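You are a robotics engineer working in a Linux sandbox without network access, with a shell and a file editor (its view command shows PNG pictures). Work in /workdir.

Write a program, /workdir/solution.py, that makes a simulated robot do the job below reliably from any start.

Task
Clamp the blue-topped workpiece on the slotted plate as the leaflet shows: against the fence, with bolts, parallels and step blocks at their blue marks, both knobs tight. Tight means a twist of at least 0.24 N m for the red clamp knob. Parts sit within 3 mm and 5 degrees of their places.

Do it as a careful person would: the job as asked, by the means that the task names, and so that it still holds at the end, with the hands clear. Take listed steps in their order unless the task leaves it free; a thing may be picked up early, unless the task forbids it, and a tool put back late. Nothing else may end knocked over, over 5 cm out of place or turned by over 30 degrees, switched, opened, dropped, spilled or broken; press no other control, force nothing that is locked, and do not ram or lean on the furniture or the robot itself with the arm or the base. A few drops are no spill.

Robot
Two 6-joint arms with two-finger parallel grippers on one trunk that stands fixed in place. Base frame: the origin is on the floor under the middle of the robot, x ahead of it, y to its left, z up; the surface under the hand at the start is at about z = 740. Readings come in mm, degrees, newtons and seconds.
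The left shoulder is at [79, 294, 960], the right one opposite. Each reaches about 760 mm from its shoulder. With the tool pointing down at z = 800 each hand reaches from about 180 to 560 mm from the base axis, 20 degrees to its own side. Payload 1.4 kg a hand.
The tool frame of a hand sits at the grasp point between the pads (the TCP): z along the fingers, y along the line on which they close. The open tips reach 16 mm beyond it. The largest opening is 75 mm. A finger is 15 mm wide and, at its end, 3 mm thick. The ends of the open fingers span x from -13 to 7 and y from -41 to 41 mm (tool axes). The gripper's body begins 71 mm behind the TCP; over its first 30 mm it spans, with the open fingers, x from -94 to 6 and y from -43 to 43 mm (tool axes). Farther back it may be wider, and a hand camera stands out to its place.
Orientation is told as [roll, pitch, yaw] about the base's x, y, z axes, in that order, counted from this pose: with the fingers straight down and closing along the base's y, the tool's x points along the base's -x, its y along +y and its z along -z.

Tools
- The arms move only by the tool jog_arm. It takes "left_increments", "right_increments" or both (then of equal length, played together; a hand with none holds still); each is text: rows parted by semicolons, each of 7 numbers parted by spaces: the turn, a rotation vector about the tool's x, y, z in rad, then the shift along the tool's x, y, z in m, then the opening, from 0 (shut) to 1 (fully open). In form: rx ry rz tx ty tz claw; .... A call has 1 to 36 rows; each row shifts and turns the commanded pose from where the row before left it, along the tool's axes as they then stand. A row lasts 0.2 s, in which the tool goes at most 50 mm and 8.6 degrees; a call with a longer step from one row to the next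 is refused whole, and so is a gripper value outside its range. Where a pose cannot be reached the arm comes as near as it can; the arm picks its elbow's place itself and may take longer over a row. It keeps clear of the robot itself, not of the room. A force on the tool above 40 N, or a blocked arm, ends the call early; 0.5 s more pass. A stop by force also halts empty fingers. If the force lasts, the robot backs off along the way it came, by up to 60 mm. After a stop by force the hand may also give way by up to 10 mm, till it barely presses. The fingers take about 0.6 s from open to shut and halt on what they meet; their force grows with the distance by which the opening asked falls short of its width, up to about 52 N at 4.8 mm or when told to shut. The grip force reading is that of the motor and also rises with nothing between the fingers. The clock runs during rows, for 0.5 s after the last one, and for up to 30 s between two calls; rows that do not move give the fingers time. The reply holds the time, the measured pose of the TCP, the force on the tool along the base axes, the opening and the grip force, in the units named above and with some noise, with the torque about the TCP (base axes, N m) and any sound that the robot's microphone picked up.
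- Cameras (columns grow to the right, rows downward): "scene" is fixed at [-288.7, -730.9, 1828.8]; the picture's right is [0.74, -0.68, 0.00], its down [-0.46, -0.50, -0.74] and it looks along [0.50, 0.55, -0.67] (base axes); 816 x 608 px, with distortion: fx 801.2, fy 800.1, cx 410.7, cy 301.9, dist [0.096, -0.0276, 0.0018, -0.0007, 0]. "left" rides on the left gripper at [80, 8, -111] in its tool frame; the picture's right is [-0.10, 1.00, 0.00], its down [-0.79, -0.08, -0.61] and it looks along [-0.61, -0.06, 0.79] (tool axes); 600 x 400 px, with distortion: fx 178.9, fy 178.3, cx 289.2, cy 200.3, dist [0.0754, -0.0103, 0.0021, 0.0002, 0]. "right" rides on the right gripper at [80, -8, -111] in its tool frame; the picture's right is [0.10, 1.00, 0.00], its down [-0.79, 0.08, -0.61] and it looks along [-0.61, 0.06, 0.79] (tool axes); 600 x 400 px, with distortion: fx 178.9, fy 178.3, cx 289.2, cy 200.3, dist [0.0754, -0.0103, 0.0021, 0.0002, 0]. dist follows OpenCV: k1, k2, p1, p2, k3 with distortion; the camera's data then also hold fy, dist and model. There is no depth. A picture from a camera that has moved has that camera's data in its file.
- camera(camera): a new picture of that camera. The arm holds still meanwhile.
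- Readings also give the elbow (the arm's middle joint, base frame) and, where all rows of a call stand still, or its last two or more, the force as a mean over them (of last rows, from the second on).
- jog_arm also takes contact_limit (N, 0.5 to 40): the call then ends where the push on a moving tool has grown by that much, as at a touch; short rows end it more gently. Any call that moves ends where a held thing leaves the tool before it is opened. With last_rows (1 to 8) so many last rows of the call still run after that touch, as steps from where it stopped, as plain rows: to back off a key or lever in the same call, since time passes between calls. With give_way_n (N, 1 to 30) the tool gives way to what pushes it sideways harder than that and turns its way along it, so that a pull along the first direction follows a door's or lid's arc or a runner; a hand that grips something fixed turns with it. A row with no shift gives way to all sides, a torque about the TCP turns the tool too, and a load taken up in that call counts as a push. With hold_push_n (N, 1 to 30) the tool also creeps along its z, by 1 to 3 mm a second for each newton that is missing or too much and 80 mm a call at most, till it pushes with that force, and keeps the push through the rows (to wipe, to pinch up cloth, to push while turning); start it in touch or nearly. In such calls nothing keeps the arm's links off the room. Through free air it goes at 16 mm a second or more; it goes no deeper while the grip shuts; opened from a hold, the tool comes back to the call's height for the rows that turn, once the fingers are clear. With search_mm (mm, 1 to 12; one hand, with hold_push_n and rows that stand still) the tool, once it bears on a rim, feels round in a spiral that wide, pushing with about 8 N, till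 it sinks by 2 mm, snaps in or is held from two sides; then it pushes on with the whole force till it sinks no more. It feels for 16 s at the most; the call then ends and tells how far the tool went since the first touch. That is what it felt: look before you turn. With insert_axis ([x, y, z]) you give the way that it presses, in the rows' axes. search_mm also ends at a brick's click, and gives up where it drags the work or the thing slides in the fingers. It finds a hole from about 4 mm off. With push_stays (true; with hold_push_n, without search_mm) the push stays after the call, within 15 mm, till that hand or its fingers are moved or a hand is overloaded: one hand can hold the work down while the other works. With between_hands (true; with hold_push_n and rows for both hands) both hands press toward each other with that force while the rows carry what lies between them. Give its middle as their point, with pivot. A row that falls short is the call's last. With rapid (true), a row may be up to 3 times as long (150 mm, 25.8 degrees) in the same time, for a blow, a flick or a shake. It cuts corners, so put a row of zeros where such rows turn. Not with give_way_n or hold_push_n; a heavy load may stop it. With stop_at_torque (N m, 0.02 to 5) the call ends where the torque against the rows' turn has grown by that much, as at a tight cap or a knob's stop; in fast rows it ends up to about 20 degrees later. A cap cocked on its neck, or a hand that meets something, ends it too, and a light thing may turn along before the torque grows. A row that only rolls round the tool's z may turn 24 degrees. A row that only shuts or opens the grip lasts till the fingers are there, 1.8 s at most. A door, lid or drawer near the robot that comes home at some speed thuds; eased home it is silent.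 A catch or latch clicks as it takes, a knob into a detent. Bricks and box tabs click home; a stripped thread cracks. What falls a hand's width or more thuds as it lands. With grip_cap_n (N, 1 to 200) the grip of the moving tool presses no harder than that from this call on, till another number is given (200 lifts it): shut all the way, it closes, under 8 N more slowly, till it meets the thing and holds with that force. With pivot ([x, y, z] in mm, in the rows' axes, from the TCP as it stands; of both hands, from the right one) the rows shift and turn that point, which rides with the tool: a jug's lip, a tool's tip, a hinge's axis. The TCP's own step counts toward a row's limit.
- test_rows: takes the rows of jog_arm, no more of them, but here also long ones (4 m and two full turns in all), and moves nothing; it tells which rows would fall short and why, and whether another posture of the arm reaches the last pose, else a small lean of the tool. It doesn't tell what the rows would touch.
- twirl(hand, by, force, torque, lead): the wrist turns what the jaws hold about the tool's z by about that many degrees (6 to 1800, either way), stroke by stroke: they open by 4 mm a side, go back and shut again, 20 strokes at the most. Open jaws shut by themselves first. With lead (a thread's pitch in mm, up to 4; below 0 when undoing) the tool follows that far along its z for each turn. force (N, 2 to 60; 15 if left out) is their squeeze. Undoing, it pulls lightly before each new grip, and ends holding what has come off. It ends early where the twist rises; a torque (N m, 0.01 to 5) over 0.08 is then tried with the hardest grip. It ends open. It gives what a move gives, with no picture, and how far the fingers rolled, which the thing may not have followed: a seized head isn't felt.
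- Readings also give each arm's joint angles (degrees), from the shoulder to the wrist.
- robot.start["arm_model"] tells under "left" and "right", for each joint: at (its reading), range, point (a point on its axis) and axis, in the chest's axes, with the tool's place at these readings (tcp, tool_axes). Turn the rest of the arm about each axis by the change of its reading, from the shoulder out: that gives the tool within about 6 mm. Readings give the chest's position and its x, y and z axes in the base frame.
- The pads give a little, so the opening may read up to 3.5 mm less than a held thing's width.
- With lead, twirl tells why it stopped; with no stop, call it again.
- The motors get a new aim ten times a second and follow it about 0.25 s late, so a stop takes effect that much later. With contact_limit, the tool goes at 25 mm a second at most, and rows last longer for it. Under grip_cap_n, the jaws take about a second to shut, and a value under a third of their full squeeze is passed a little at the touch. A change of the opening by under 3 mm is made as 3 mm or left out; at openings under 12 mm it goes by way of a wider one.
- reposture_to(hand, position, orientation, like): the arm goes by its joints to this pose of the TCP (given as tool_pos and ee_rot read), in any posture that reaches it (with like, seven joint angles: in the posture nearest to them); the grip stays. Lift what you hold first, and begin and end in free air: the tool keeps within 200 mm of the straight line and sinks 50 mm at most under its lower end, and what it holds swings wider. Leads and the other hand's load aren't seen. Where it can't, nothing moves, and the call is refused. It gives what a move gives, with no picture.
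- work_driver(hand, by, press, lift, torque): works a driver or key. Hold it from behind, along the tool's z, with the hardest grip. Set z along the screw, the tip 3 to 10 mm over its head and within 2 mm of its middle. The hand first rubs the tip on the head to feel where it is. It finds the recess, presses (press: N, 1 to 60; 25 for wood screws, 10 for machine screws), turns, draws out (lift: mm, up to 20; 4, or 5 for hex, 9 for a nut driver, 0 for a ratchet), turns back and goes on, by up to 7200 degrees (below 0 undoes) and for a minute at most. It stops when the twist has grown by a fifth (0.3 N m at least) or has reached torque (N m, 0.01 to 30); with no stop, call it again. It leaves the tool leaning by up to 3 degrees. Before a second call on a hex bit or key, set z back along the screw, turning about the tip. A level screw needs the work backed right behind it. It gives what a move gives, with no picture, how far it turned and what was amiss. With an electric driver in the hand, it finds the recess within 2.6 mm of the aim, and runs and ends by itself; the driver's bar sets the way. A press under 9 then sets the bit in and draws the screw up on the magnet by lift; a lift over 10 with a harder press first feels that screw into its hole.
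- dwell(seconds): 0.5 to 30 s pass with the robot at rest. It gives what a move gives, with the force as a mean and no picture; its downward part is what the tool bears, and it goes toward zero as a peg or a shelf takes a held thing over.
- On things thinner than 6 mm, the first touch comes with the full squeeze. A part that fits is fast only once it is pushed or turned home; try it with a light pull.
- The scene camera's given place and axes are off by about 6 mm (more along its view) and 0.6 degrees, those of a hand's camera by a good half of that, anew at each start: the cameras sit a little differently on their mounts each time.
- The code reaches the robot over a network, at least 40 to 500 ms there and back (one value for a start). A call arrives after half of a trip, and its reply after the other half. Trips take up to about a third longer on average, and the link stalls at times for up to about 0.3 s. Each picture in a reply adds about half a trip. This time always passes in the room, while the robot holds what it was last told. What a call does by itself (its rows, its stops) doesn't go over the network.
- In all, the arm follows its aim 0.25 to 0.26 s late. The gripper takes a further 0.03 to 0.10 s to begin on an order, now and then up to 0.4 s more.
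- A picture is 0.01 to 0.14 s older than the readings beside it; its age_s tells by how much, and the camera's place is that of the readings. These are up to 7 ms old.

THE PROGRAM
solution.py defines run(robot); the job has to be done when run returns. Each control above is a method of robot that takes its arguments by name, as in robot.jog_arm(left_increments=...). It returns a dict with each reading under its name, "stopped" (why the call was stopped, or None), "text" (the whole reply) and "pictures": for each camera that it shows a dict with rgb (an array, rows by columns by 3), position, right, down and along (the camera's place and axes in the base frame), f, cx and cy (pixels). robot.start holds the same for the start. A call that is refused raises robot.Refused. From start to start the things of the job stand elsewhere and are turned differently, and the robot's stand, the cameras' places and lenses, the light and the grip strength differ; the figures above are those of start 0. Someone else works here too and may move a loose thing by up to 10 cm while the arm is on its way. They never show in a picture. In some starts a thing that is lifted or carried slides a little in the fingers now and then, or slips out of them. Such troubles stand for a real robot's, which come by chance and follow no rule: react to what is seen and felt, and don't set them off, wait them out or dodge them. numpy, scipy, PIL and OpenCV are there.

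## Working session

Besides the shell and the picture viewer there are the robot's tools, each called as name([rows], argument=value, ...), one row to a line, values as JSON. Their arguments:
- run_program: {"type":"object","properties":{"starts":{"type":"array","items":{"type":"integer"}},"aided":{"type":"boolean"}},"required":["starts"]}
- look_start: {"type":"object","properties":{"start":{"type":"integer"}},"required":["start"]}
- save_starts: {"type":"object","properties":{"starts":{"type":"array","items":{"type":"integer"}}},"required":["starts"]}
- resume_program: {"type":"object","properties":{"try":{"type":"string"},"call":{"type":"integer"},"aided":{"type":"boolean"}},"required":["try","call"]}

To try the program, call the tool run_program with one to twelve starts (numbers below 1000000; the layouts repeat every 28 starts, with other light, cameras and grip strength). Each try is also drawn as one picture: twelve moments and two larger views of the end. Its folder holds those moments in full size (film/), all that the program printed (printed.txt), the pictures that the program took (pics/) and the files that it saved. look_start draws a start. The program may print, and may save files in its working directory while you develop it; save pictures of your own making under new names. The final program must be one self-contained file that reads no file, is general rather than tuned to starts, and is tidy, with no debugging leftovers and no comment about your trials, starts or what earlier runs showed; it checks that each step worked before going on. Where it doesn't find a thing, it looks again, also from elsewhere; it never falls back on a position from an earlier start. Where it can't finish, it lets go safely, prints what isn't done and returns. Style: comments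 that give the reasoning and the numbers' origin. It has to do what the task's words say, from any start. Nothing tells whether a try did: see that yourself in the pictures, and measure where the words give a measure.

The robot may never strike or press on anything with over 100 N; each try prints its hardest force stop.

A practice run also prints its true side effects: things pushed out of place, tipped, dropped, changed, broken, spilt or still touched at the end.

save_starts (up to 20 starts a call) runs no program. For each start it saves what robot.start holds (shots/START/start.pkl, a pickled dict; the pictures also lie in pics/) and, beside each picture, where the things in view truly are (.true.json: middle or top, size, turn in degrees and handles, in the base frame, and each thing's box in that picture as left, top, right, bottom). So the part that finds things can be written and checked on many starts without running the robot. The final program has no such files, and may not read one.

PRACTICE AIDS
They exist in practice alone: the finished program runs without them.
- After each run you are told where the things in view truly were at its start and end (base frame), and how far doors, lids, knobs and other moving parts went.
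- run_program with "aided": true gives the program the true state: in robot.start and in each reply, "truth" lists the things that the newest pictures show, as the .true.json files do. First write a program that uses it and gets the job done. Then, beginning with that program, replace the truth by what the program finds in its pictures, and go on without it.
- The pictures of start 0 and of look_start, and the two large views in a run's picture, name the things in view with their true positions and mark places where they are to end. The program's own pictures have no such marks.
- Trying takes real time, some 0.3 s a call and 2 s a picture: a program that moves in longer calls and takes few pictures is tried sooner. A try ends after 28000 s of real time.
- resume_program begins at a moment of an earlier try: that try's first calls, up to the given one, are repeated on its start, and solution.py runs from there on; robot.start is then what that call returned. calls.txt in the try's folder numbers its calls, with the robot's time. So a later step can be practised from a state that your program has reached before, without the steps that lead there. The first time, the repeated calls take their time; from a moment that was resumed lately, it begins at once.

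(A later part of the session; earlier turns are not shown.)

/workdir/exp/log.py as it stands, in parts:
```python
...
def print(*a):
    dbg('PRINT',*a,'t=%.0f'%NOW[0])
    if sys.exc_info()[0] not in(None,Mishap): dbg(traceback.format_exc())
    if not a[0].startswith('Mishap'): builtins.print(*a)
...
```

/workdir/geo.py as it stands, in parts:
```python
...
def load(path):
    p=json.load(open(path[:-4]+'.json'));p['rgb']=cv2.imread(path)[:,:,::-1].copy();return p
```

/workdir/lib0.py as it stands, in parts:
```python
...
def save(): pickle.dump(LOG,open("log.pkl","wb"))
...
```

```bash
cd /workdir && awk '$1>=530' runs/054_start409/calls.txt | tr '\n' ';' | cut -c1-2500; echo; ls runs/054_start409/pics | tail -24 | tr '\n' ' '; cat src/50_arm.py
```

```text
530 927.6 s jog_arm;531 928.8 s jog_arm;532 930.2 s jog_arm;533 933.4 s jog_arm;534 933.8 s camera;535 935.9 s jog_arm;536 937.0 s reposture_to;537 938.2 s jog_arm;538 941.4 s jog_arm;539 943.5 s jog_arm;540 944.6 s reposture_to;541 945.9 s jog_arm;542 949.0 s jog_arm;543 951.1 s jog_arm;544 952.2 s reposture_to;545 953.4 s jog_arm;546 956.5 s jog_arm;547 958.6 s jog_arm;548 959.7 s reposture_to;549 960.9 s jog_arm;550 964.0 s jog_arm;551 966.2 s jog_arm;552 967.3 s reposture_to;553 968.5 s jog_arm;554 971.7 s jog_arm;555 973.8 s jog_arm;556 974.8 s reposture_to;557 976.0 s jog_arm;558 979.2 s jog_arm;559 981.2 s jog_arm;560 982.2 s reposture_to;561 983.5 s jog_arm;562 986.6 s jog_arm;563 988.7 s jog_arm;564 989.7 s reposture_to;565 990.9 s jog_arm;566 994.1 s jog_arm;567 996.2 s jog_arm;568 997.3 s reposture_to;569 998.5 s jog_arm;570 1001.7 s jog_arm;571 1003.8 s jog_arm;572 1004.8 s reposture_to;573 1006.0 s jog_arm;574 1009.1 s jog_arm;575 1011.2 s jog_arm;576 1012.2 s reposture_to;577 1013.5 s jog_arm;578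 1016.6 s jog_arm;579 1018.8 s jog_arm;580 1019.9 s reposture_to;581 1021.1 s jog_arm;582 1024.2 s jog_arm;583 1026.4 s jog_arm;584 1027.5 s reposture_to;

543_left.json 543_left.png 545_left.json 545_left.png 550_left.json 550_left.png 553_left.json 553_left.png 556_left.json 556_left.png 561_right.json 561_right.png 564_right.json 564_right.png 569_left.json 569_left.png 573_left.json 573_left.png 577_left.json 577_left.png 579_left.json 579_left.png 585_left.json 585_left.png 

# ---------------------------------------------------------------- where a hand truly is

def gravity_load(q):
    """Rough torques (N m) that the arm's weight puts on shoulder, elbow and wrist."""
    upper, lower, hand = np.moveaxis(np.radians(np.cumsum(q[..., 1:4], -1)), -1, 0)
    wrist = 1.8 * np.sin(hand)
    elbow = wrist + 5.4 * np.sin(lower - 0.24)
    return np.stack([elbow + 9.3 * np.sin(upper), elbow, wrist], -1)


def friction(q):
    """By how many degrees each joint trails its command; most of all the loaded shoulder."""
    return np.array([0.2, 0.35 + 0.045 * abs(gravity_load(q)[0]), 0.4, 0.28, 0.43, 0.37])


class Calibration:
    """Kalman filter for the difference between an arm's readings and its true pose.

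    Every picture that shows the plate or the fingers refines it. What the model leaves
    unexplained goes into a local term, which fades as the joints move on.
    """

    BASE, OFFSET, CAMERA = slice(0, 6), slice(6, 12), slice(12, 18)
    SAG, LASH, LOCAL = slice(18, 21), slice(21, 27), slice(27, 33)
    LOCAL_SPREAD = np.array([0.07, 0.07, 0.07, 0.12, 0.12, 0.12])
    FLOOR = np.diag([0.1, 0.1, 0.1, 0.03, 0.03, 0.03]) ** 2  # no picture is trusted beyond this
    ROUGH_PLATE = shift(430, 0, 740 - TABLE)

    def __init__(self, side):
        self.side = side
        self.state = np.zeros(33)
        self.state[self.SAG] = 0.05, 0.02, 0.25
        self.state[self.LASH] = -0.12, 0, 0, 0, -0.05, 0
        self.covariance = np.diag(np.r_[
            200, 200, 10, 0.3, 0.3, 3,
            0.3, 1.5, 1.5, 3, 3, 3,
            2, 2, 4.5, 0.3, 0.3, 0.3,
            0.03, 0.05, 0.15,
            0.08, 0.02, 0.02, 0.03, 0.05, 0.05,
            self.LOCAL_SPREAD] ** 2)

    def base(self, state=None):
        return twist((self.state if state is None else state)[self.BASE]) @ inv(self.ROUGH_PLATE)

    def mount(self, state=None):
        state = self.state if state is None else state
        return CAMERA_MOUNT[self.side] @ twist(state[self.CAMERA])

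    def error(self, q, play, state):
        sag = np.zeros(np.shape(q))
        sag[..., 1:4] = state[self.SAG] * gravity_load(q)
        return state[self.OFFSET] + state[self.LOCAL] + state[self.LASH] * play + sag

    def tool(self, q, play=0, state=None):
        state = self.state if state is None else state
        return self.base(state) @ forward(q + self.error(q, play, state), self.side)

    def joints(self, tool, play=0):
        """The readings at which the tool truly is at the given pose or poses."""
        true = backward(inv(self.base()) @ tool, self.side)
        return true - self.error(true - self.error(true, play, self.state), play, self.state)

    def fade(self, travel):
        keep = np.ones(len(self.state))
        keep[self.LOCAL] = np.exp(-travel / 80)
        self.state *= keep
        self.covariance *= np.outer(keep, keep)
        fresh = (1 - keep[self.LOCAL] ** 2) * self.LOCAL_SPREAD ** 2
        self.covariance[self.LOCAL, self.LOCAL] += np.diag(fresh)

    def doubt(self, predict):
        """One-sigma twists of a predicted pose, as the columns of a matrix."""
        slope = jacobian(predict, self.state)
        return np.linalg.cholesky(slope @ self.covariance @ slope.T + self.FLOOR)

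    def absorb(self, predict, pose, information):
        """Take in a measured pose; `predict` gives that pose for any state."""
        noise = inv(information + 1e-4 * np.eye(6)) + self.FLOOR
        state = self.state
        for _ in range(3):
            slope = jacobian(predict, state)
            gain = self.covariance @ slope.T @ inv(slope @ self.covariance @ slope.T + noise)
            miss = untwist(inv(predict(state)) @ pose) + slope @ (state - self.state)
            state = self.state + gain @ miss
        self.state = state
        self.covariance = self.covariance - gain @ slope @ self.covariance
        self.covariance = (self.covariance + self.covariance.T) / 2


# ---------------------------------------------------------------- driving an arm

class Mishap(Exception):
    """A step did not go as planned; the message tells how."""


class Arm:
    """Drives one arm in joint space, making up for the friction in its joints.

    A joint stays put until its command leads by its `friction`, and then moves in jerks of a
    few tenths of a degree. So moves add that lead, and `settle` trims what is left.
    """

    FROM_REST = np.array([0.9, 1.1, 0.9, 0.8, 0.75, 0.7])  # the share of it that a trim needs
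    JERK = 0.1
    MOST_BIAS = np.array([1, 2, 2, 3, 3, 1.5])  # a step block held far out bends a joint so far
    # The elbow is no use for trimming: near full reach it turns far for little effect.
    SUBSETS = grid([0, 1], [0, 1], [0], [0, 1], [0, 1], [0, 1])[1:].astype(bool)
    SHOULDER_LIFT = 1  # the joint that moves a hand most nearly up and down

    def __init__(self, robot, name):
        self.robot, self.name = robot, name
        self.side = 1 if name == "left" else -1
        self.model = Calibration(self.side)
        self.q, self.play = None, np.zeros(6)
        self.read(robot.start)
        self.command = self.q.copy()
        self.lead = np.zeros(6)  # from -1 to 1: which way each joint's friction is taken up
        self.bias = np.zeros(6)  # what the command needs besides, mostly for weight
        self.claw = min(self.opening / MAX_OPENING, 1.0)
        self.load, self.hold = None, None  # the thing in the fingers and its pose there
        self.width = 0.0  # its width; the pads give, so the opening reads less
        self.brown = np.zeros(3)  # the table's colour in this hand's camera
        self.failures = []  # the joint angles at which something has gone wrong
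        self.gaps = np.zeros((0, 10))  # equations for the gap between readings and camera places

    def read(self, reply):
        self.reply = reply
        self.opening = reply[self.name + "_grip_width"]
        # The joint angles are rounded to 0.1 degrees; the tool's pose tells them more finely.
        q = np.delete(reply[self.name + "_joint angles"], 2)
        pose = shift(*reply[self.name + "_tool_pos"])
        pose[:3, :3] = Rotation.from_euler("xyz", reply[self.name + "_ee_rot"], True).as_matrix()
        self.note(q, pose @ FINGERS_DOWN, 30)

    def note(self, q, pose, trust):
        """Take new joint angles, drawn towards a pose of the tool; the more, the less `trust`."""
        weight = np.array([10, 10, 10, 18, 18, 18])
        slope = jacobian(lambda x: forward(x, self.side), q) * weight[:, None]
        miss = untwist(inv(forward(q, self.side)) @ pose) * weight
        q = q + np.linalg.solve(slope.T @ slope + trust ** 2 * np.eye(6), slope.T @ miss)
        if self.q is not None:
            self.model.fade(abs(q - self.q).sum())
            self.play = (self.play + (q - self.q) / 0.15).clip(-1, 1)
        self.q = q

    def fail(self, message):
        """A mishap that the present posture may be to blame for."""
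        self.failures.append(self.q)
        return Mishap(message)

    def distrust(self, q):
        """A cost for postures like those that have failed before."""
        return sum(2.5 * np.exp(-(abs(np.nan_to_num(q) - bad).max(-1) / 15) ** 2) for bad in self.failures)

    @property
    def tool(self):
        return self.model.tool(self.q, self.play)

    @property
    def shoulder(self):
        return apply(self.model.base(), SHOULDER[None] * [1, self.side, 1])[0]

    def joints(self, tool):
        return self.model.joints(tool, self.play)

    def steps(self, path):
        poses = forward(np.array(path), self.side)
        return untwist(inv(poses[:-1]) @ poses[1:])

    def send(self, commands):
        """Play rows of joint commands."""
        path = [self.command]
        for command, step in zip(commands, self.steps([self.command, *commands])):
            # A row may go 50 mm and 8.6 degrees.
            parts = int(max(norm(step[:3]) / 46, norm(step[3:]) / 8)) + 1
            path += list(np.linspace(path[-1], command, parts + 1)[1:])
        for first in range(1, len(path), 36):
            chunk = path[first:first + 36]
            steps = self.steps([self.command, *chunk])
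            rows = [[*np.radians(step[3:]), *step[:3] / 1000, self.claw] for step in steps]
            text = "; ".join(" ".join(f"{number:.8f}" for number in row) for row in rows)
            try:
                self.read(self.robot.jog_arm(**{self.name + "_increments": text}))
            except self.robot.Refused as refusal:
                raise Mishap(f"a move of the {self.name} arm was refused") from refusal
            self.command = np.array(chunk[-1])
            if self.reply["stopped"] or "out of reach" in self.reply["text"]:
                raise self.halt(f"the {self.name} arm was stopped ({self.reply['stopped'] or 'out of reach'})")

    def synchronise(self):
        """Tell the robot its commanded pose outright; as a sum of rows it creeps by millimetres."""
        pose = forward(self.command, self.side)
        angles = Rotation.from_matrix((pose @ FINGERS_DOWN)[:3, :3]).as_euler("xyz", True)
        with contextlib.suppress(self.robot.Refused):
            self.read(self.robot.reposture_to(
                hand=self.name, position=pose[:3, 3].tolist(), orientation=angles.tolist(),
                like=np.insert(self.command, 2, 0).tolist()))

    def halt(self, message):
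        """After a move that ended early, start afresh from where the arm is."""
        self.command, self.lead, self.bias = self.q.copy(), np.zeros(6), np.zeros(6)
        self.synchronise()
        return self.fail(message)

    def rows(self, waypoints, step):
        """Joint commands through the waypoints, at most `step` mm or step / 5 degrees a row."""
        path = [self.q]
        for goal in waypoints:
            start = path[-1]
            moves = self.steps(np.linspace(start, goal, 9))
            size = max(norm(moves[:, :3], axis=1).max(), 5 * norm(moves[:, 3:], axis=1).max())
            path += list(np.linspace(start, goal, int(8 * size / step) + 2)[1:])
        commands = []
        for before, after in zip(path, path[1:]):
            self.lead = (self.lead + (after - before) / 0.15).clip(-1, 1)
            commands.append(after + self.bias + self.lead * friction(after))
        return commands

    def follow(self, waypoints, step=30, free=True):
        """Go through joint waypoints. Moves in free air also teach the bias."""
        commands = self.rows(waypoints, step)
        self.send(commands + commands[-1:])
        if free:
            if norm(self.steps([self.q, waypoints[-1]]) * [1, 1, 1, 5, 5, 5]) > 40:
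                raise self.halt(f"the {self.name} arm fell short of its aim")
            self.bias = (self.bias + 0.7 * (waypoints[-1] - self.q)).clip(-self.MOST_BIAS, self.MOST_BIAS)

    def line(self, goal, step=12, free=True):
        """Go straight to a tool pose."""
        start = self.tool
        move = untwist(inv(start) @ goal)
        shares = np.linspace(0, 1, int(norm(move * [1, 1, 1, 3, 3, 3]) / 12) + 2)[1:]
        path = self.joints(np.array([start @ twist(move * share) for share in shares]))
        if joint_room(path).min() < 0:
            raise Mishap(f"a pose is out of the {self.name} arm's reach")
        self.follow(path, step, free)

    def miss(self, goal, point):
        """Shift of a point of the tool, and turn, that would bring the tool to `goal`."""
        now = self.tool
        turned = untwist(goal @ inv(now))[3:]
        return np.r_[apply(goal, point[None])[0] - apply(now, point[None])[0], turned]

    def slope(self, point, q):
        """Shift of a point of the tool, and turn, for a degree of each joint; in the columns."""
        axes = np.kron(np.eye(2), self.model.tool(q)[:3, :3])
        return axes @ jacobian(lambda x: self.model.tool(x) @ shift(*point), q)

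    def settle(self, goal, slack, point, on_arc=False):
        """Trim the joints until a point of the tool is within `slack` (a twist) of the goal.

        Each joint that is moved adds a jerk's worth of scatter, so the fewest and gentlest
        joints that can take up the error are used, and the slack grows from trim to trim. With
        `on_arc`, the sideways error is counted from the arc that `sink` will follow. Returns
        whether the tool was there already.
        """
        slope, across = self.slope(point, self.q), np.eye(6)
        if on_arc:
            across[:, Z] = -slope[:, self.SHOULDER_LIFT] / slope[Z, self.SHOULDER_LIFT]
        across /= np.array(slack)[:, None]
        slope = across @ slope
        for trims in range(10):
            miss = across @ self.miss(goal, point)
            options = []
            for used in self.SUBSETS:
                change = np.zeros(6)
                few = slope[:, used]
                change[used] = np.linalg.solve(few.T @ few + np.eye(used.sum()), few.T @ miss)
                scatter = (few ** 2).sum() * self.JERK ** 2
                options.append((((miss - slope @ change) ** 2).sum() + scatter, change))
            left, change = min(options, key=lambda option: option[0])
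            if abs(miss).max() < 1 + 0.07 * trims or left > 0.85 * miss @ miss:
                return trims == 0
            change = change.clip(-2, 2).round(3)
            lead = np.where(change == 0, self.lead, np.sign(change))
            aim = self.command + 0.85 * change + (lead - self.lead) * self.FROM_REST * friction(self.q)
            self.lead = lead
            self.send([aim, aim])
            if (abs(aim - self.q - self.bias) > friction(self.q) + 1.5).any():
                self.relax()  # something holds the hand back; trims would only wind the arm up
                break
        return False

    def relax(self):
        """Stop pressing, so that the hand does not spring when it comes free."""
        self.lead = np.zeros(6)
        self.send([self.q + self.bias])

    def up_the_arc(self, tool, point, height):
        """The pose from which `sink` lowers a point of the tool by `height`, to the pose `tool`."""
        q = self.joints(tool)
        q[self.SHOULDER_LIFT] += height / self.slope(point, q)[Z, self.SHOULDER_LIFT]
        return self.model.tool(q, self.play)

    def sink(self, point, distance, spare):
        """Lower a point of the tool by `distance` at least, aiming `spare` further; or raise it.

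        Only one joint turns. The way is a little aslant, but the other joints, eased of their
        lead, stay stuck, so no jerk leads off it. If it ends short, some more lead tells a touch
        from a stuck joint.
        """
        def height():
            return self.tool[Z] @ np.r_[point, 1]

        joint, way, level = self.SHOULDER_LIFT, np.sign(distance + spare), height() - distance
        per_mm = -1 / self.slope(point, self.q)[Z, joint]
        aim = self.command - self.lead * self.FROM_REST * friction(self.q)
        aim[joint] = (self.q + self.bias + way * friction(self.q))[joint] + per_mm * (distance + spare)
        self.lead = way * np.eye(6)[joint]
        self.send([*np.linspace(self.command, aim, int(abs(distance + spare) / 2) + 3)[1:], aim])
        for _ in range(2):
            if way * (height() - level) > 0:
                self.send([self.command + 0.3 * self.lead] * 2)

    def grip(self, opening):
        """Set the fingers' opening and give them time to get there."""
        self.claw = float(np.clip(opening / MAX_OPENING, 0, 1))
        self.send([self.command] * 2)

    def picture(self):
        """A new picture. It comes without readings, but its camera's place tells whether the arm
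        has crept on since the last."""
        picture = self.robot.camera(camera=self.name)["pictures"][self.name]
        pose = shift(*picture["position"])
        axes = np.c_[picture["right"], picture["down"], picture["along"]]
        pose[:3, :3] = Rotation.from_matrix(axes).as_matrix()
        tool = forward(self.q, self.side)
        gap = untwist(inv(tool) @ pose @ inv(CAMERA_MOUNT[self.side]))
        # Up to 4 mm of the gap are steady, partly in the tool's axes and partly in the base's.
        terms = np.c_[np.eye(6), np.r_[tool[:3, :3].T, np.zeros((3, 3))]]
        self.gaps = np.r_[self.gaps, np.c_[terms, gap]]
        steady = terms @ np.linalg.lstsq(self.gaps[:, :-1], self.gaps[:, -1], rcond=None)[0]
        self.note(self.q, tool @ twist(gap - steady), 2)
        return picture
```

View /workdir/runs/054_start409/film/11_1028s.png

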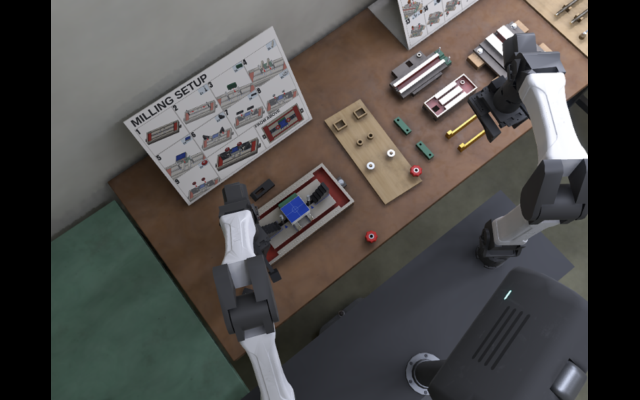

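```bash
cd /workdir && python - <<'E'
from PIL import Image
import json
n=['569_left','573_left','577_left','579_left','585_left','564_right']
im=Image.new('RGB',(1800,800))
for i,k in enumerate(n):
    im.paste(Image.open(f'runs/054_start409/pics/{k}.png'),(600*(i%3),400*(i//3)))
    d=json.load(open(f'runs/054_start409/pics/{k}.json')); print(k,{a:d[a] for a in d if a in('position','along','time_s','time')})
im.save('tmp/t.png')
E
awk '$1>=500 && $1<=536' runs/054_start409/calls.txt | tr '\n' ';'
```

```text
569_left {'position': [365.4, 206.1, 891.4], 'along': [0.4163, -0.7528, -0.5099]}
573_left {'position': [350.6, 43.1, 851.5], 'along': [0.7148, 0.6651, -0.2161]}
577_left {'position': [327.7, 126.6, 921.2], 'along': [0.6375, -0.0438, -0.7692]}
579_left {'position': [326.1, 127.6, 900.2], 'along': [0.6284, -0.0391, -0.777]}
585_left {'position': [327.1, 129.4, 889.1], 'along': [0.6288, -0.0414, -0.7765]}
564_right {'position': [411.2, -120.9, 894.7], 'along': [0.7843, 0.298, -0.5442]}
500 862.9 s camera;501 865.1 s jog_arm;502 866.2 s reposture_to;503 866.5 s camera;504 871.5 s jog_arm;505 872.5 s reposture_to;506 872.8 s camera;507 878.2 s jog_arm;508 879.2 s reposture_to;509 884.3 s jog_arm;510 885.3 s reposture_to;511 885.6 s camera;512 888.0 s jog_arm;513 889.1 s reposture_to;514 889.4 s camera;515 894.8 s jog_arm;516 895.9 s reposture_to;517 900.1 s jog_arm;518 901.2 s reposture_to;519 901.5 s camera;520 906.7 s jog_arm;521 907.7 s reposture_to;522 908.1 s camera;523 916.8 s jog_arm;524 920.6 s jog_arm;525 921.6 s reposture_to;526 921.9 s camera;527 924.0 s jog_arm;528 924.3 s camera;529 925.7 s jog_arm;530 927.6 s jog_arm;531 928.8 s jog_arm;532 930.2 s jog_arm;533 933.4 s jog_arm;534 933.8 s camera;535 935.9 s jog_arm;536 937.0 s reposture_to;
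```

View /workdir/tmp/t.png

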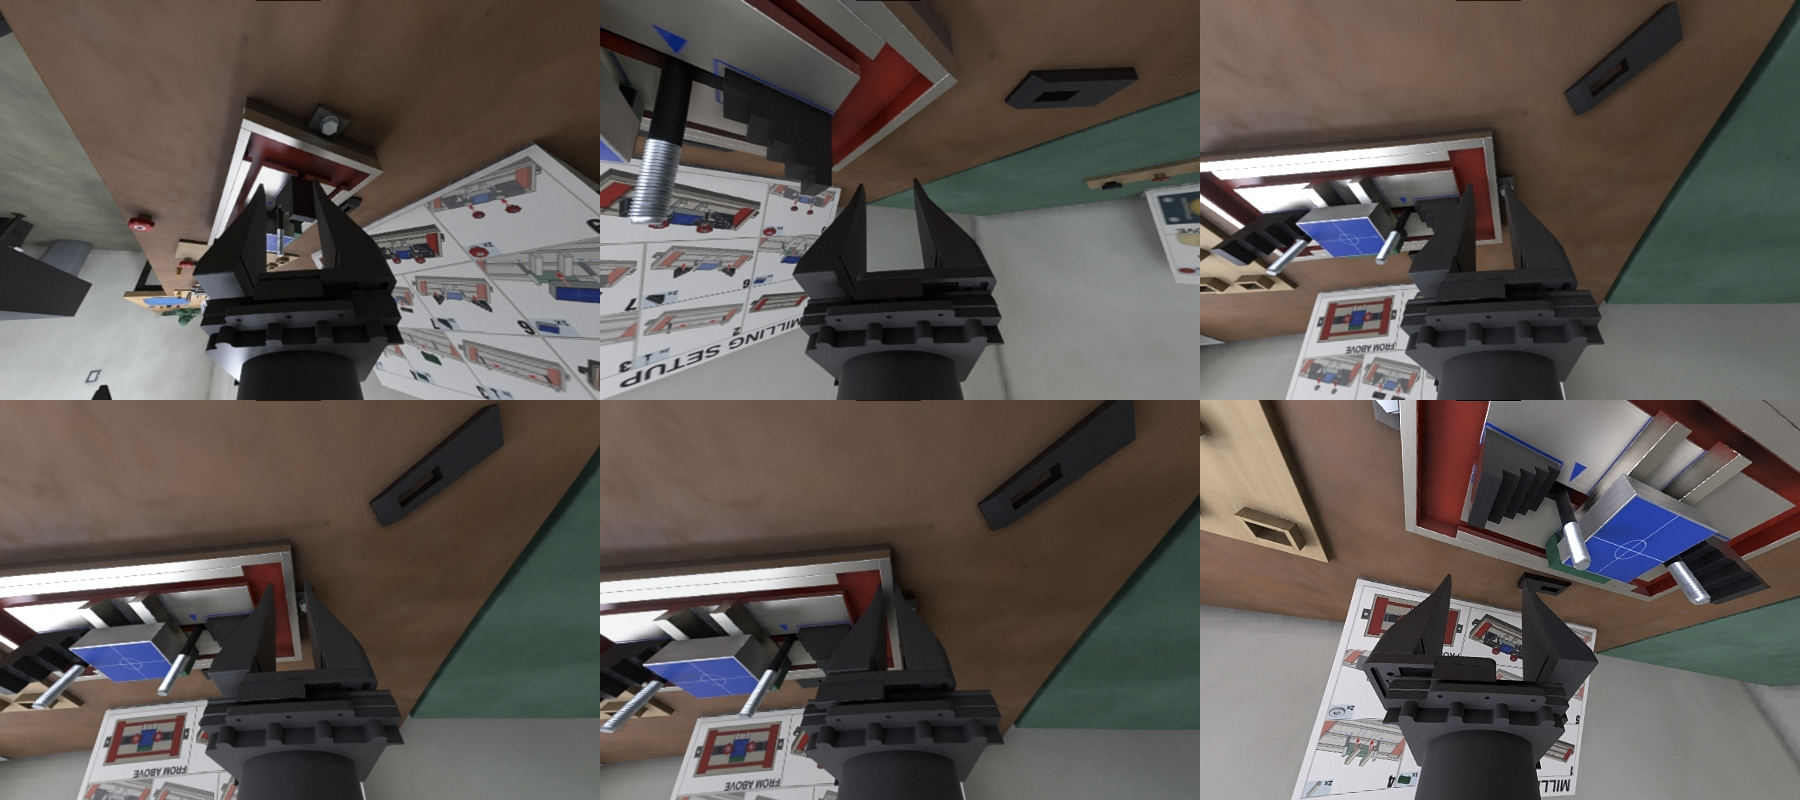

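```bash
cd /workdir && cat src/75_scout.py src/45_finder.py
```

```text
# ---------------------------------------------------------------- finding the parts

class Scout:
    """Finds the parts and keeps track of them."""

    # Table points that together show each arm's half of the bench; more for a second round.
    TOURS = [{1: [(-140, 40), (-130, 230), (0, 280), (185, 265), (140, 70)],
              -1: [(-140, -120), (-140, -310), (-20, -280), (110, -290), (100, -170)]},
             {1: [(-120, 140), (-60, 320), (60, 200), (100, 320), (230, 290), (120, 0)],
              -1: [(-120, -30), (-80, -220), (-100, -400), (30, -390), (30, -210), (190, -330),
                   (130, -90)]}]
    # True parts score 1.0 to 1.7 from close by and a little less from afar; chance gives up to 0.8.
    LIKELY, SURE, CLEAR = 0.65, 0.9, 1.1

    def __init__(self, rig):
        self.rig, self.bench = rig, rig.bench
        self.latest = None  # the last view that was taken of the plate

    def tour(self, arm, number):
        return [view for x, y in self.TOURS[number % 2][arm.side]
                for view in self.rig.look(arm, (x, y, TABLE), 230, radius=90)]

    def survey(self):
        """Calibrate the arms and find the fixtures and the parts."""
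        bench, views = self.bench, []
        for arm in self.rig.arms:
            self.rig.calibrate(arm)
            views += self.tour(arm, 0)
        bench.fixtures[LEAFLET] = find_leaflet(views)
        del bench.zones[LEAFLET_ZONE]
        board = find_board(views)
        if board.support > 0.3:
            bench.fixtures[BOARD] = board.pose
        # What is found masks its place for the rest, so the clearest sightings go first. Before
        # all come the bolts, whose shiny ends look like other parts lying behind them.
        self.assign(views, bench.missing(BOLT), self.SURE)
        self.assign(views, bench.missing(), self.CLEAR)
        self.assign(views, bench.missing(), self.LIKELY)
        if bench.missing():
            views += self.tour(self.rig.arms[1], 1) + self.tour(self.rig.arms[0], 1)
            self.assign(views, bench.missing(), self.LIKELY)
        bench.chart(views)
        del bench.zones[TALL_ZONE]
        bench.begun = True

    def sightings(self, views, kind, centre, half, spots, but, expected=()):
        """Sightings round a point, scored also by where they lie; `but` are the things sought."""
        fixtures, others = self.bench.fixtures, self.bench.solids(but)
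        seats = [fixtures[BOARD] @ place for place in BOARD_PLACES.get(kind, []) if BOARD in fixtures]
        seats = [pose for pose in seats if norm((kind.middle(pose) - centre)[:2]) < half]
        found = find(views, kind, self.bench.ground(centre, half), others, spots, expected, seats)
        found = [s for s in found if on_table(s.middle)]
        missed = [pose for thing in but if thing.kind is kind for pose in thing.not_at]
        for s in found:
            s.score -= 0.2 * max(kind.matches(s.pose, missed) - 1, 0)
            # A piece of something bigger can look like a part; so can the leaflet's margin. But on
            # table that the survey found bare, what lies round a pale part is mostly its shadow.
            bare = self.bench.begun and not self.bench.in_litter(apply(s.pose, kind.skin))
            weight = 0.2 if bare and kind.paint is not black else 0.8
            s.score -= weight * ramp(crowding(s.views, kind, s.pose, others), 0.25, 0.65)
            s.score -= 0.5 * (LEAFLET.distance(apply(inv(fixtures[LEAFLET]), s.middle[None]))[0] < 3)
        if kind is PARALLEL:
            found = [s for s in found if not on_plate(s.middle)]
            found += parallels_on_plate(views, centre, half, others, expected) if self.bench.begun else []
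        found.sort(key=lambda s: -s.score)
        return [s for s in found if not any(
            t.overlaps(s) for t in self.bench.things if t.pose is not None and t not in but)]

    def assign(self, views, things, least, centre=np.zeros(3), half=500):
        """Give the things the best sightings round a point."""
        missing, seen = list(things), []
        if any(thing.kind is FENCE for thing in things):
            missing += [Thing(CAP), Thing(CAP)]
        kinds = dict.fromkeys(thing.kind for thing in missing)
        found = [s for kind in kinds for s in self.sightings(views, kind, centre, half, 11, things)]
        for sighting in found:
            # Far from the plate lie the other jobs' parts, some of which look much alike.
            sighting.score -= max(norm(sighting.middle) - 400, 0) / 300
        for sighting in sorted(found, key=lambda s: -s.score):
            takers = [thing for thing in missing if thing.kind is sighting.kind]
            if takers and sighting.score > least and not any(t.overlaps(sighting) for t in seen):
                takers[0].pose = sighting.pose
                if sighting.score > self.CLEAR:
                    takers[0].last_known = sighting.pose
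                missing.remove(takers[0])
                seen.append(takers[0])

    def views_of(self, point, distance, radius, count, avoid=()):
        """Views of a point from different sides, by the nearer arm if it can."""
        views = []
        for arm in sorted(self.rig.arms, key=lambda arm: norm(arm.shoulder - point)):
            while len(views) < count:
                more = self.rig.look(arm, point, distance, radius=radius, tilt=35, avoid=[*views, *avoid])
                if not more:
                    break
                views += more
        if not views:
            raise Mishap("neither arm can get a view of a part")
        return views

    def inspect(self, thing, sure, tried):
        """Look closely at where a thing should be, and renew its pose; None if it is not there.
        The views are unlike those in `tried`, to which they are added."""
        kind, centre = thing.kind, thing.middle
        views = self.views_of(centre, 140, kind.solid.radius, 2, tried[-4:])
        tried += views
        expected = [thing.pose, thing.goal] if thing.near_goal() else [thing.pose]
        found = self.sightings(views, kind, centre, 35, 2, [thing], expected)
        # Where it is known to have been, less proof will do; it may lie against a dark background.
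        known = [] if thing.last_known is None else [thing.last_known]
        found = [s for s in found if s.score + 0.2 * kind.matches(s.pose, known) > sure]
        # Its own shadow can score as well as a black part, so where it is expected comes first.
        best = max(found, default=None, key=lambda s: s.score + 0.4 * kind.matches(s.pose, expected[:1]))
        thing.pose = best and best.pose
        if thing.pose is not None and not thing.near_goal():
            self.ground(thing, views)
        for rival in (STRAP, BLOCK, CAP):
            if thing.pose is not None and rival.paint is kind.paint and rival is not kind:
                if any(s.score > best.score and thing.overlaps(s)
                       for s in self.sightings(views, rival, thing.middle, 25, 1, [thing])):
                    thing.pose = None

    def ground(self, thing, views):
        """Pictures tell height only to 2 or 3 mm, so a part that near a support is set on it."""
        levels = np.array([TABLE, TABLE + 8, 0] + [TABLE + 17] * (thing.kind is WASHER))
        gaps = levels - thing.kind.solid.lowest(thing.pose)
        if abs(gaps).min() < 3.5:
            pose = raised(thing.pose, gaps[abs(gaps).argmin()])
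            thing.pose = Fit(views, thing.kind.solid, pose, flat_doubt(pose, 2, 1, 0.1),
                             self.bench.solids([thing])).pose

    def review(self, things, sideways=1.5, height=0.15):
        """Measure built-in parts, whose height is known, from two sides; returns whether they
        all show as they should."""
        middle = np.mean([thing.middle for thing in things], 0)
        radius = max(norm(thing.middle - middle) + thing.kind.solid.radius for thing in things)
        views, sound = self.views_of(middle, max(130, 2.5 * radius), radius, 2), True
        for thing in things:
            near, far = (Fit(views, thing.kind.solid, thing.pose, flat_doubt(thing.pose, doubt, 2, height),
                             self.bench.solids([thing])) for doubt in (sideways, 4.5))
            fit = far if far.merit > 1.2 * near.merit else near
            thing.pose = fit.pose
            sound &= fit.support > 0.3 or fit.count < 30  # a true fit has 0.4 to 0.8
        self.latest = views[-1]
        return sound

    def still_there(self, thing, closely):
        """Whether a built-in part is in its place. Mostly a glance at the latest view will do."""
        if not closely:
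            fit = Fit([self.latest], thing.kind.solid, thing.pose, flat_doubt(thing.pose, 1, 1, 0.15),
                      self.bench.solids([thing]))
            if fit.support > 0.45 or fit.count < 20:
                return True
        return self.review([thing]) and thing.error() < 3

    def locate(self, thing):
        """Make sure of a thing's pose; if it has gone, search round its place and then all over."""
        known = thing.last_known
        last = thing.pose if known is None else known
        centre, tried = None if last is None else thing.kind.middle(last), []
        for attempt in range(6):
            if attempt == 1 and known is not None:
                thing.pose = known
            elif attempt in (2, 3) and last is not None:
                views = self.views_of(centre * [1, 1, 0] + [0, 0, TABLE], 120 + 50 * attempt, 90, 3)
                self.assign(views, [thing], self.LIKELY, centre, 150)
            elif attempt > 1:
                views = [view for arm in self.rig.arms for view in self.tour(arm, attempt)]
                self.assign(views, [thing], self.LIKELY)
            if thing.pose is not None:
                self.inspect(thing, self.SURE - 0.035 * attempt, tried)
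            if thing.pose is not None:
                break
        else:
            raise Mishap(f"a {thing.kind.name} was not found")
        # A block may have tumbled; of the two poses that look alike, it takes the lesser turn.
        if thing.kind is BLOCK and known is not None and norm((thing.middle - centre)[:2]) < 120:
            thing.pose = thing.last_known = min(thing.pose, thing.pose @ ON_BACK,
                                                key=lambda pose: norm(untwist(inv(known) @ pose)[3:]))


# ---------------------------------------------------------------- finding things

def level_grid(x, y, cell, height):
    x, y = np.meshgrid(np.arange(*x, cell), np.arange(*y, cell), indexing="ij")
    return np.stack([x, y, np.full(x.shape, height)], -1).astype(float)


def mosaic(views, points, paint, others=()):
    """Mean paint at a sheet of points, the nearer views weighing more, and the total weight."""
    total, weight = np.zeros((2,) + points.shape[:2], np.float32)
    for view in views:
        distance = norm(points - view.eye, axis=-1)
        near = distance[::2, ::2] < 480  # every other cell will do for what is hidden
        near[near] = view.sees(points[::2, ::2][near], others)
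        near = cv2.resize(np.uint8(near), distance.shape[::-1], interpolation=cv2.INTER_NEAREST)
        share = near * (200 / distance) ** 2
        total += share * view.painted(points, paint)
        weight += share
    return total / np.maximum(weight, 1e-6), weight


def pattern_poses(image, points, pattern, headings):
    """For each heading the pose where a flat pattern(x, y) best fits the image; best first."""
    cell = points[1, 0, 0] - points[0, 0, 0]
    sheet = level_grid((-240, 241), (-240, 241), cell, 0)
    found = []
    for heading in headings:
        x, y, _ = np.moveaxis(apply(turn(Z, -heading), sheet), -1, 0)
        match = cv2.filter2D(image, -1, pattern(x, y).astype(np.float32),
                             borderType=cv2.BORDER_CONSTANT)
        best = np.unravel_index(match.argmax(), match.shape)
        found.append((match[best], shift(*points[best]) @ turn(Z, heading)))
    return [pose for _, pose in sorted(found, key=lambda item: -item[0])]


def plate_guesses(view):
    """Likely poses of the plate, from its pattern of red slots and pockets in a bright frame."""
    def pattern(x, y):
        x, y = abs(x), abs(y)
        sunk = (y > LAND_END) | (x < SLOT_HALF) | (abs(x - SLOT_PITCH) < SLOT_HALF)
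        return (2.5 * (sunk & (x < RIM_X) & (y < RIM_Y))
                - ((x < RIM_X + RIM_WIDTH) & (y < RIM_Y + RIM_WIDTH)))

    points = level_grid((-260, 300), (-400, 400), 2.5, 0)
    vivid, weight = mosaic([view], points, lambda red, blue, light: abs(red))
    vivid = np.where(weight > 0, vivid - np.median(vivid[weight > 0]), 0).clip(-0.3, 0.3)
    return pattern_poses(vivid, points, pattern, range(-24, 25, 4))[:4]


def table_brown(views):
    """The table's colour in a camera, from the strip that runs round the plate."""
    points = level_grid((-160, 190), (-200, 300), 8, TABLE).reshape(-1, 3)
    colours = [view.colours(view.project(points[view.sees(points, [(PLATE, np.eye(4))])])[None])[0]
               for view in views]
    return np.median(log_colour(np.vstack(colours)), 0)


def flat_doubt(pose, sideways, heading, height=0.5, lean=0.2):
    """A basis for Fit, for something that lies on a level surface."""
    return np.kron(np.eye(2), pose[:3, :3].T) * [sideways, sideways, height, lean, lean, heading]


def best_fit(views, shape, guesses, basis):
    fits = [Fit(views, shape, guess, basis) for guess in guesses]
    return max(fits, key=lambda fit: fit.support * min(fit.count, 300))


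def pale_outline(views, height, margin, headings):
    """The pose of something paler than the table; margin(x, y) is the distance outside its edge."""
    def pattern(x, y):
        distance = margin(x, y)
        return -np.sign(distance) * (abs(distance) < 9)

    points = level_grid((TABLE_FRONT, 300), (TABLE_RIGHT, TABLE_LEFT), 3, height)
    light, weight = mosaic(views, points, lambda red, blue, light: light, [(PLATE, np.eye(4))])
    seen = (weight > 0).astype(np.float32)
    around = cv2.GaussianBlur(light, (0, 0), 4) / (cv2.GaussianBlur(seen, (0, 0), 4) + 1e-6)
    # Clipping lets a long faint edge count for more than a short glaring one.
    return pattern_poses(seen * (light - around).clip(-0.08, 0.08), points, pattern, headings)[0]


def find_board(views):
    best = pale_outline(views, TABLE + 8, lambda x, y: np.maximum(abs(x) - 150, abs(y) - 62),
                        range(-90, 90, 3)) @ shift(z=-8)
    return best_fit(views, BOARD, best @ turns(2), flat_doubt(best, 3, 1.5))


def find_leaflet(views):
    """The leaflet's pose, from the foot of its 436 mm wide sheet."""
    return pale_outline(views, TABLE, lambda x, y: np.where(x < 15, np.maximum(-x, abs(y) - 218), 99),
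                        range(-12, 13))


def stencil(pieces, size):
    """The cells that convex pieces (corners counted in cells from the middle) cover, and a band
    round them."""
    inside = np.zeros((size, size), np.uint8)
    for piece in pieces:
        corners = ((piece + size // 2) * 16).astype(np.int32)
        cv2.fillConvexPoly(inside, cv2.convexHull(corners), 1, shift=4)
    band = cv2.dilate(inside, np.ones((7, 7), np.uint8)) - inside
    return inside.astype(np.float32), band.astype(np.float32)


def template(inside, band):
    return inside / (inside.sum() + 1) - band / (band.sum() + 1)


class Window:
    """How much of a paint one view shows on a small screen that stands at `centre` and faces it."""

    SIZE = 72

    def __init__(self, view, centre, half, paint, others):
        self.eye, self.centre, self.cell = view.eye, centre, 2 * half / self.SIZE
        self.ahead = unit(centre - view.eye)
        right = unit(np.cross(view.pose[:3, 1], self.ahead))
        self.axes = np.array([right, np.cross(self.ahead, right)])
        steps = (np.indices((self.SIZE,) * 2)[::-1].transpose(1, 2, 0) - self.SIZE // 2) * self.cell
        points = centre + steps @ self.axes
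        # Only what is well in front of the screen can hide the part.
        nearer = points[::2, ::2].reshape(-1, 3)
        nearer = nearer + 0.4 * half * unit(view.eye - nearer)
        coarse = view.sees(nearer, others).reshape(self.SIZE // 2, -1)
        self.open = np.kron(coarse, np.ones((2, 2))).astype(np.float32)
        self.paint = view.painted(points, paint)

    def silhouette(self, pieces, pose):
        rays = [apply(pose, piece) - self.eye for piece in pieces]
        scale = norm(self.centre - self.eye) / self.cell
        return stencil([scale * r @ self.axes.T / (r @ self.ahead)[:, None] for r in rays], self.SIZE)

    def contrast(self, pieces, pose):
        """Paint inside the silhouette less paint around it, and the share that is in sight."""
        inside, band = self.silhouette(pieces, pose)
        seen = [(area * self.open).sum() + 1 for area in (inside, band)]
        means = [(area * self.open * self.paint).sum() / n for area, n in zip((inside, band), seen)]
        return means[0] - means[1], (seen[0] - 1) / (inside.sum() + 1)

    def slide(self, pieces, pose):
        """The best contrast within 10 cells of the pose, and the pose moved there on its level."""
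        image = np.pad(self.open * (self.paint - 0.3), 10)
        match = cv2.matchTemplate(image, template(*self.silhouette(pieces, pose)), cv2.TM_CCORR)
        _, score, _, best = cv2.minMaxLoc(match)
        ray = self.centre - self.eye + (np.array(best) - 10) * self.cell @ self.axes
        moved = self.eye + ray * (self.centre - self.eye)[2] / min(ray[2], -1) - self.centre
        return score, shift(*moved) @ pose


class Sighting:
    """A guess at a part's pose, refined and scored in the views that show it best."""

    def __init__(self, views, kind, guess, basis, others, odds=0.0):
        self.views = views = closest_views(views, kind.middle(guess), others)
        # The guess may be turned about the part's middle rather than about its foot.
        swing = np.cross(kind.solid.middle, np.radians(basis[3:]), axisb=0, axisc=0)
        self.fit = Fit(views, kind.solid, guess, basis + np.vstack([swing, 0 * swing]), others)
        self.kind, self.pose, self.middle = kind, self.fit.pose, kind.middle(self.fit.pose)
        self.contrast = paint_contrast(views, kind.patch(self.pose), kind.paint, self.pose, others)
        if kind.shiny:
            self.contrast += 0.5 * paint_contrast(views, kind.shiny, bright_steel, self.pose, others)
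        # Most parts stand upright, so other attitudes must be clearly better to win; most of all
        # one that leans with nothing known to lean on, or whose sides hardly show.
        if kind.levelled(self.pose)[1] > 6:
            gap = min(solid.distance(apply(inv(pose) @ self.pose, kind.skin)).min() for solid, pose in others)
            odds -= (0.1 if gap < 6 else 0.19) + 0.12 * (kind.painted is None)
        elif (self.pose @ kind.symmetry)[:, Z, Z].max() < 0.9:
            odds -= 0.08
        self.score = self.contrast + self.fit.support + odds


def closest_views(views, point, others, count=3):
    around = point + 8 * np.vstack([np.eye(3), -np.eye(2, 3)])
    ranked = sorted((norm(view.eye - point) / view.sees(around, others).mean().clip(1e-3), i)
                    for i, view in enumerate(views))
    return [views[i] for cost, i in ranked[:count] if cost < min(600, 2.2 * ranked[0][0])]


def paint_contrast(views, patch, paint, pose, others):
    corners = apply(pose, np.vstack(patch))
    half = 1.2 * norm(corners - corners.mean(0), axis=1).max() + 6
    results = [Window(view, corners.mean(0), half, paint, others).contrast(patch, pose)
               for view in views]
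    return sum(c * share for c, share in results) / max(sum(share for _, share in results), 0.6)


def crowding(views, kind, pose, others):
    """The share of the table round a part that is covered by unknown things."""
    reach = kind.solid.radius + 14
    points = level_grid((-reach, reach), (-reach, reach), 3, TABLE) + kind.middle(pose) * [1, 1, 0]
    gap = norm(points[:, :, None, :2] - apply(pose, kind.skin)[::3, :2], axis=-1).min(-1)
    covered, weight = mosaic(views, points, not_table, [*others, (kind.solid, pose)])
    ring = (gap > 5) & (gap < 14) & (weight > 0)
    return (covered[ring].sum() + 5) / (ring.sum() + 25)


def paint_spots(views, paint, patch, attitudes, points, others, count):
    """Places on a sheet of points where the paint looks like the patch does from above."""
    image, weight = mosaic(views, points, paint, others)
    image = np.where(weight > 0, image, 0.3).astype(np.float32)
    cell = points[1, 0, 0] - points[0, 0, 0]
    outlines = [[apply(pose, piece)[:, 1::-1] / cell for piece in patch] for pose in attitudes]
    match = np.max([cv2.filter2D(image, -1, template(*stencil(o, 45))) for o in outlines], 0)
    # Tall parts smear when views are merged, so a plain blot of their size counts as well.
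    width = np.ptp(np.vstack(outlines[0]), axis=0).min()
    match += cv2.GaussianBlur(image, (0, 0), width / 3) - cv2.GaussianBlur(image, (0, 0), 1.5 * width)
    peak = (match >= cv2.dilate(match, np.ones((15, 15), np.uint8))) & (match > 0.2)
    peak &= cv2.erode(np.uint8(weight > 0), np.ones((3, 3), np.uint8)) > 0
    return points[peak][np.argsort(-match[peak])[:count]]


def pose_guesses(views, kind, ground, others, spots):
    """Poses on the sheet of points `ground` whose silhouettes fit the kind's paint; best first."""
    guesses = []
    for rest in kind.rests:
        patch = kind.patch(rest)
        offset = apply(rest, np.vstack(patch)).mean(0)
        alike = (rest @ kind.symmetry @ inv(rest))[:, 2, 2] > 0.99
        attitudes = turn(Z, np.arange(0, 360 / alike.sum(), 9)) @ shift(*-offset) @ rest
        sheet = ground + [0, 0, offset[2]]
        for spot in paint_spots(views, kind.paint, patch, attitudes, sheet, others, spots):
            for view in closest_views(views, spot, others, 1):
                window = Window(view, spot, 1.2 * kind.solid.radius + 8, kind.paint, others)
                slid = [window.slide(patch, pose) for pose in shift(*spot) @ attitudes]
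                scores, poses = map(np.array, zip(*slid))
                scores *= (scores >= np.roll(scores, 1)) & (scores >= np.roll(scores, -1))
                for i in np.argsort(-scores)[:min(2, (scores > 0.25).sum())]:
                    near = closest_views(views, kind.middle(poses[i]), others)
                    guesses.append((paint_contrast(near, patch, kind.paint, poses[i], others), poses[i]))
    return [pose for _, pose in sorted(guesses, key=lambda guess: -guess[0])]


def edge_field(image, grain):
    """The edges in an image, as complex numbers of size 0 to 1. Their angles are doubled, so it
    does not matter which side is the brighter."""
    down, across = np.gradient(cv2.GaussianBlur(image, (0, 0), 0.8))
    field = (down + 1j * across) ** 2
    return field / (abs(field) + grain ** 2)


def parallels_on_plate(views, centre, half, others, expected):
    """Sightings of a parallel on the plate, whose colour it shares, by its edges alone. Along the
    slots or at their ends it is not sought, for there the lands and the rim would pass for one."""
    guesses, views = [], closest_views(views, centre * [1, 1, 0], others)
    for rest in PARALLEL.rests:
        top = apply(rest, PARALLEL.patch(rest)[0])
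        sheet = level_grid((-90, 90), (18 - LAND_END, LAND_END - 18), 1, top[0, Z])
        field = np.zeros(sheet.shape[:2], complex)
        for view in views:
            seen = view.sees(sheet.reshape(-1, 3), others).reshape(field.shape)
            field += seen * edge_field(view.painted(sheet, lambda red, blue, light: light), 0.015)
        for heading in turn(Z, np.arange(30, 151, 3)):
            rim = edge_field(stencil([apply(heading, top)[:, 1::-1]], 81)[0], 0.2)
            match = sum(cv2.filter2D(part(field), -1, part(rim)) for part in (np.real, np.imag))
            match *= (norm((sheet - centre)[..., :2], axis=-1) < half + 20) & on_plate(sheet)
            best = np.unravel_index(match.argmax(), match.shape)
            guesses += [(match[best], shift(*sheet[best][:2]) @ heading @ rest)] * int(match[best] > 0)
    poses = [pose for pose in expected if on_plate(PARALLEL.middle(pose))]
    for _, pose in sorted(guesses, key=lambda guess: -guess[0]):
        poses += [pose] * (len(poses) < 5 and not PARALLEL.matches(pose, poses))
    found = [Sighting(views, PARALLEL, pose, flat_doubt(pose, 2.5, 3), others) for pose in poses]
    # A true one has a support of 0.45 to 0.8. One that stands also half fits as if it lay.
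    for s in found:
        s.score = 2 * s.fit.support + 0.15 * min(PARALLEL.matches(s.pose, expected), 1)
        s.score -= 0.2 if abs(s.pose[Z, Z]) > 0.9 else 0.5
    return [s for s in found if abs(s.middle[Y]) < LAND_END - 14]


def look_alikes(kind, pose):
    """Poses with much the same silhouette: it hardly tells which way a knob's lobes point, or
    where a long part ends."""
    if kind is KNOB:
        return pose @ turn(Z, [-15, 15] if abs(pose[Z, Z]) > 0.99 else [22.5])
    length = {PARALLEL: shift(y=9), STRAP: shift(x=7), FENCE: shift(x=7)}
    return [pose @ length[kind], pose @ inv(length[kind])] if kind in length else []


def find(views, kind, ground, others, spots, expected=(), seats=()):
    """Sightings of parts of a kind, each at a place of its own; the best first.

    `expected` are poses from earlier sightings, `seats` those that a socket or peg prescribes.
    """
    guesses = [*expected, *pose_guesses(views, kind, ground, others, spots)[:6 + spots]]
    found = [Sighting(views, kind, pose, flat_doubt(pose, 2.5, 4, 2), others) for pose in guesses]
    for pose in [s.pose for s in sorted(found, key=lambda s: -s.score)[:4]]:
        # A part may also lean on something, or lie higher.
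        free = Sighting(views, kind, pose, flat_doubt(pose, 3, 4, 4, 9), others)
        level, lean = kind.levelled(free.pose)
        found += [Sighting(views, kind, level, flat_doubt(level, 2, 2, 2), others)] + [free] * int(lean > 6)
        found += [Sighting(views, kind, alike, flat_doubt(alike, 2.5, 4, 2), others)
                  for alike in look_alikes(kind, pose)]
    found += [Sighting(views, kind, pose, flat_doubt(pose, 1.5, 1, 1), others, 0.25) for pose in seats]
    apart = []
    for sighting in sorted(found, key=lambda sighting: -sighting.score):
        if all(norm(sighting.middle - other.middle) > 16 for other in apart):
            apart.append(sighting)
    return apart
```

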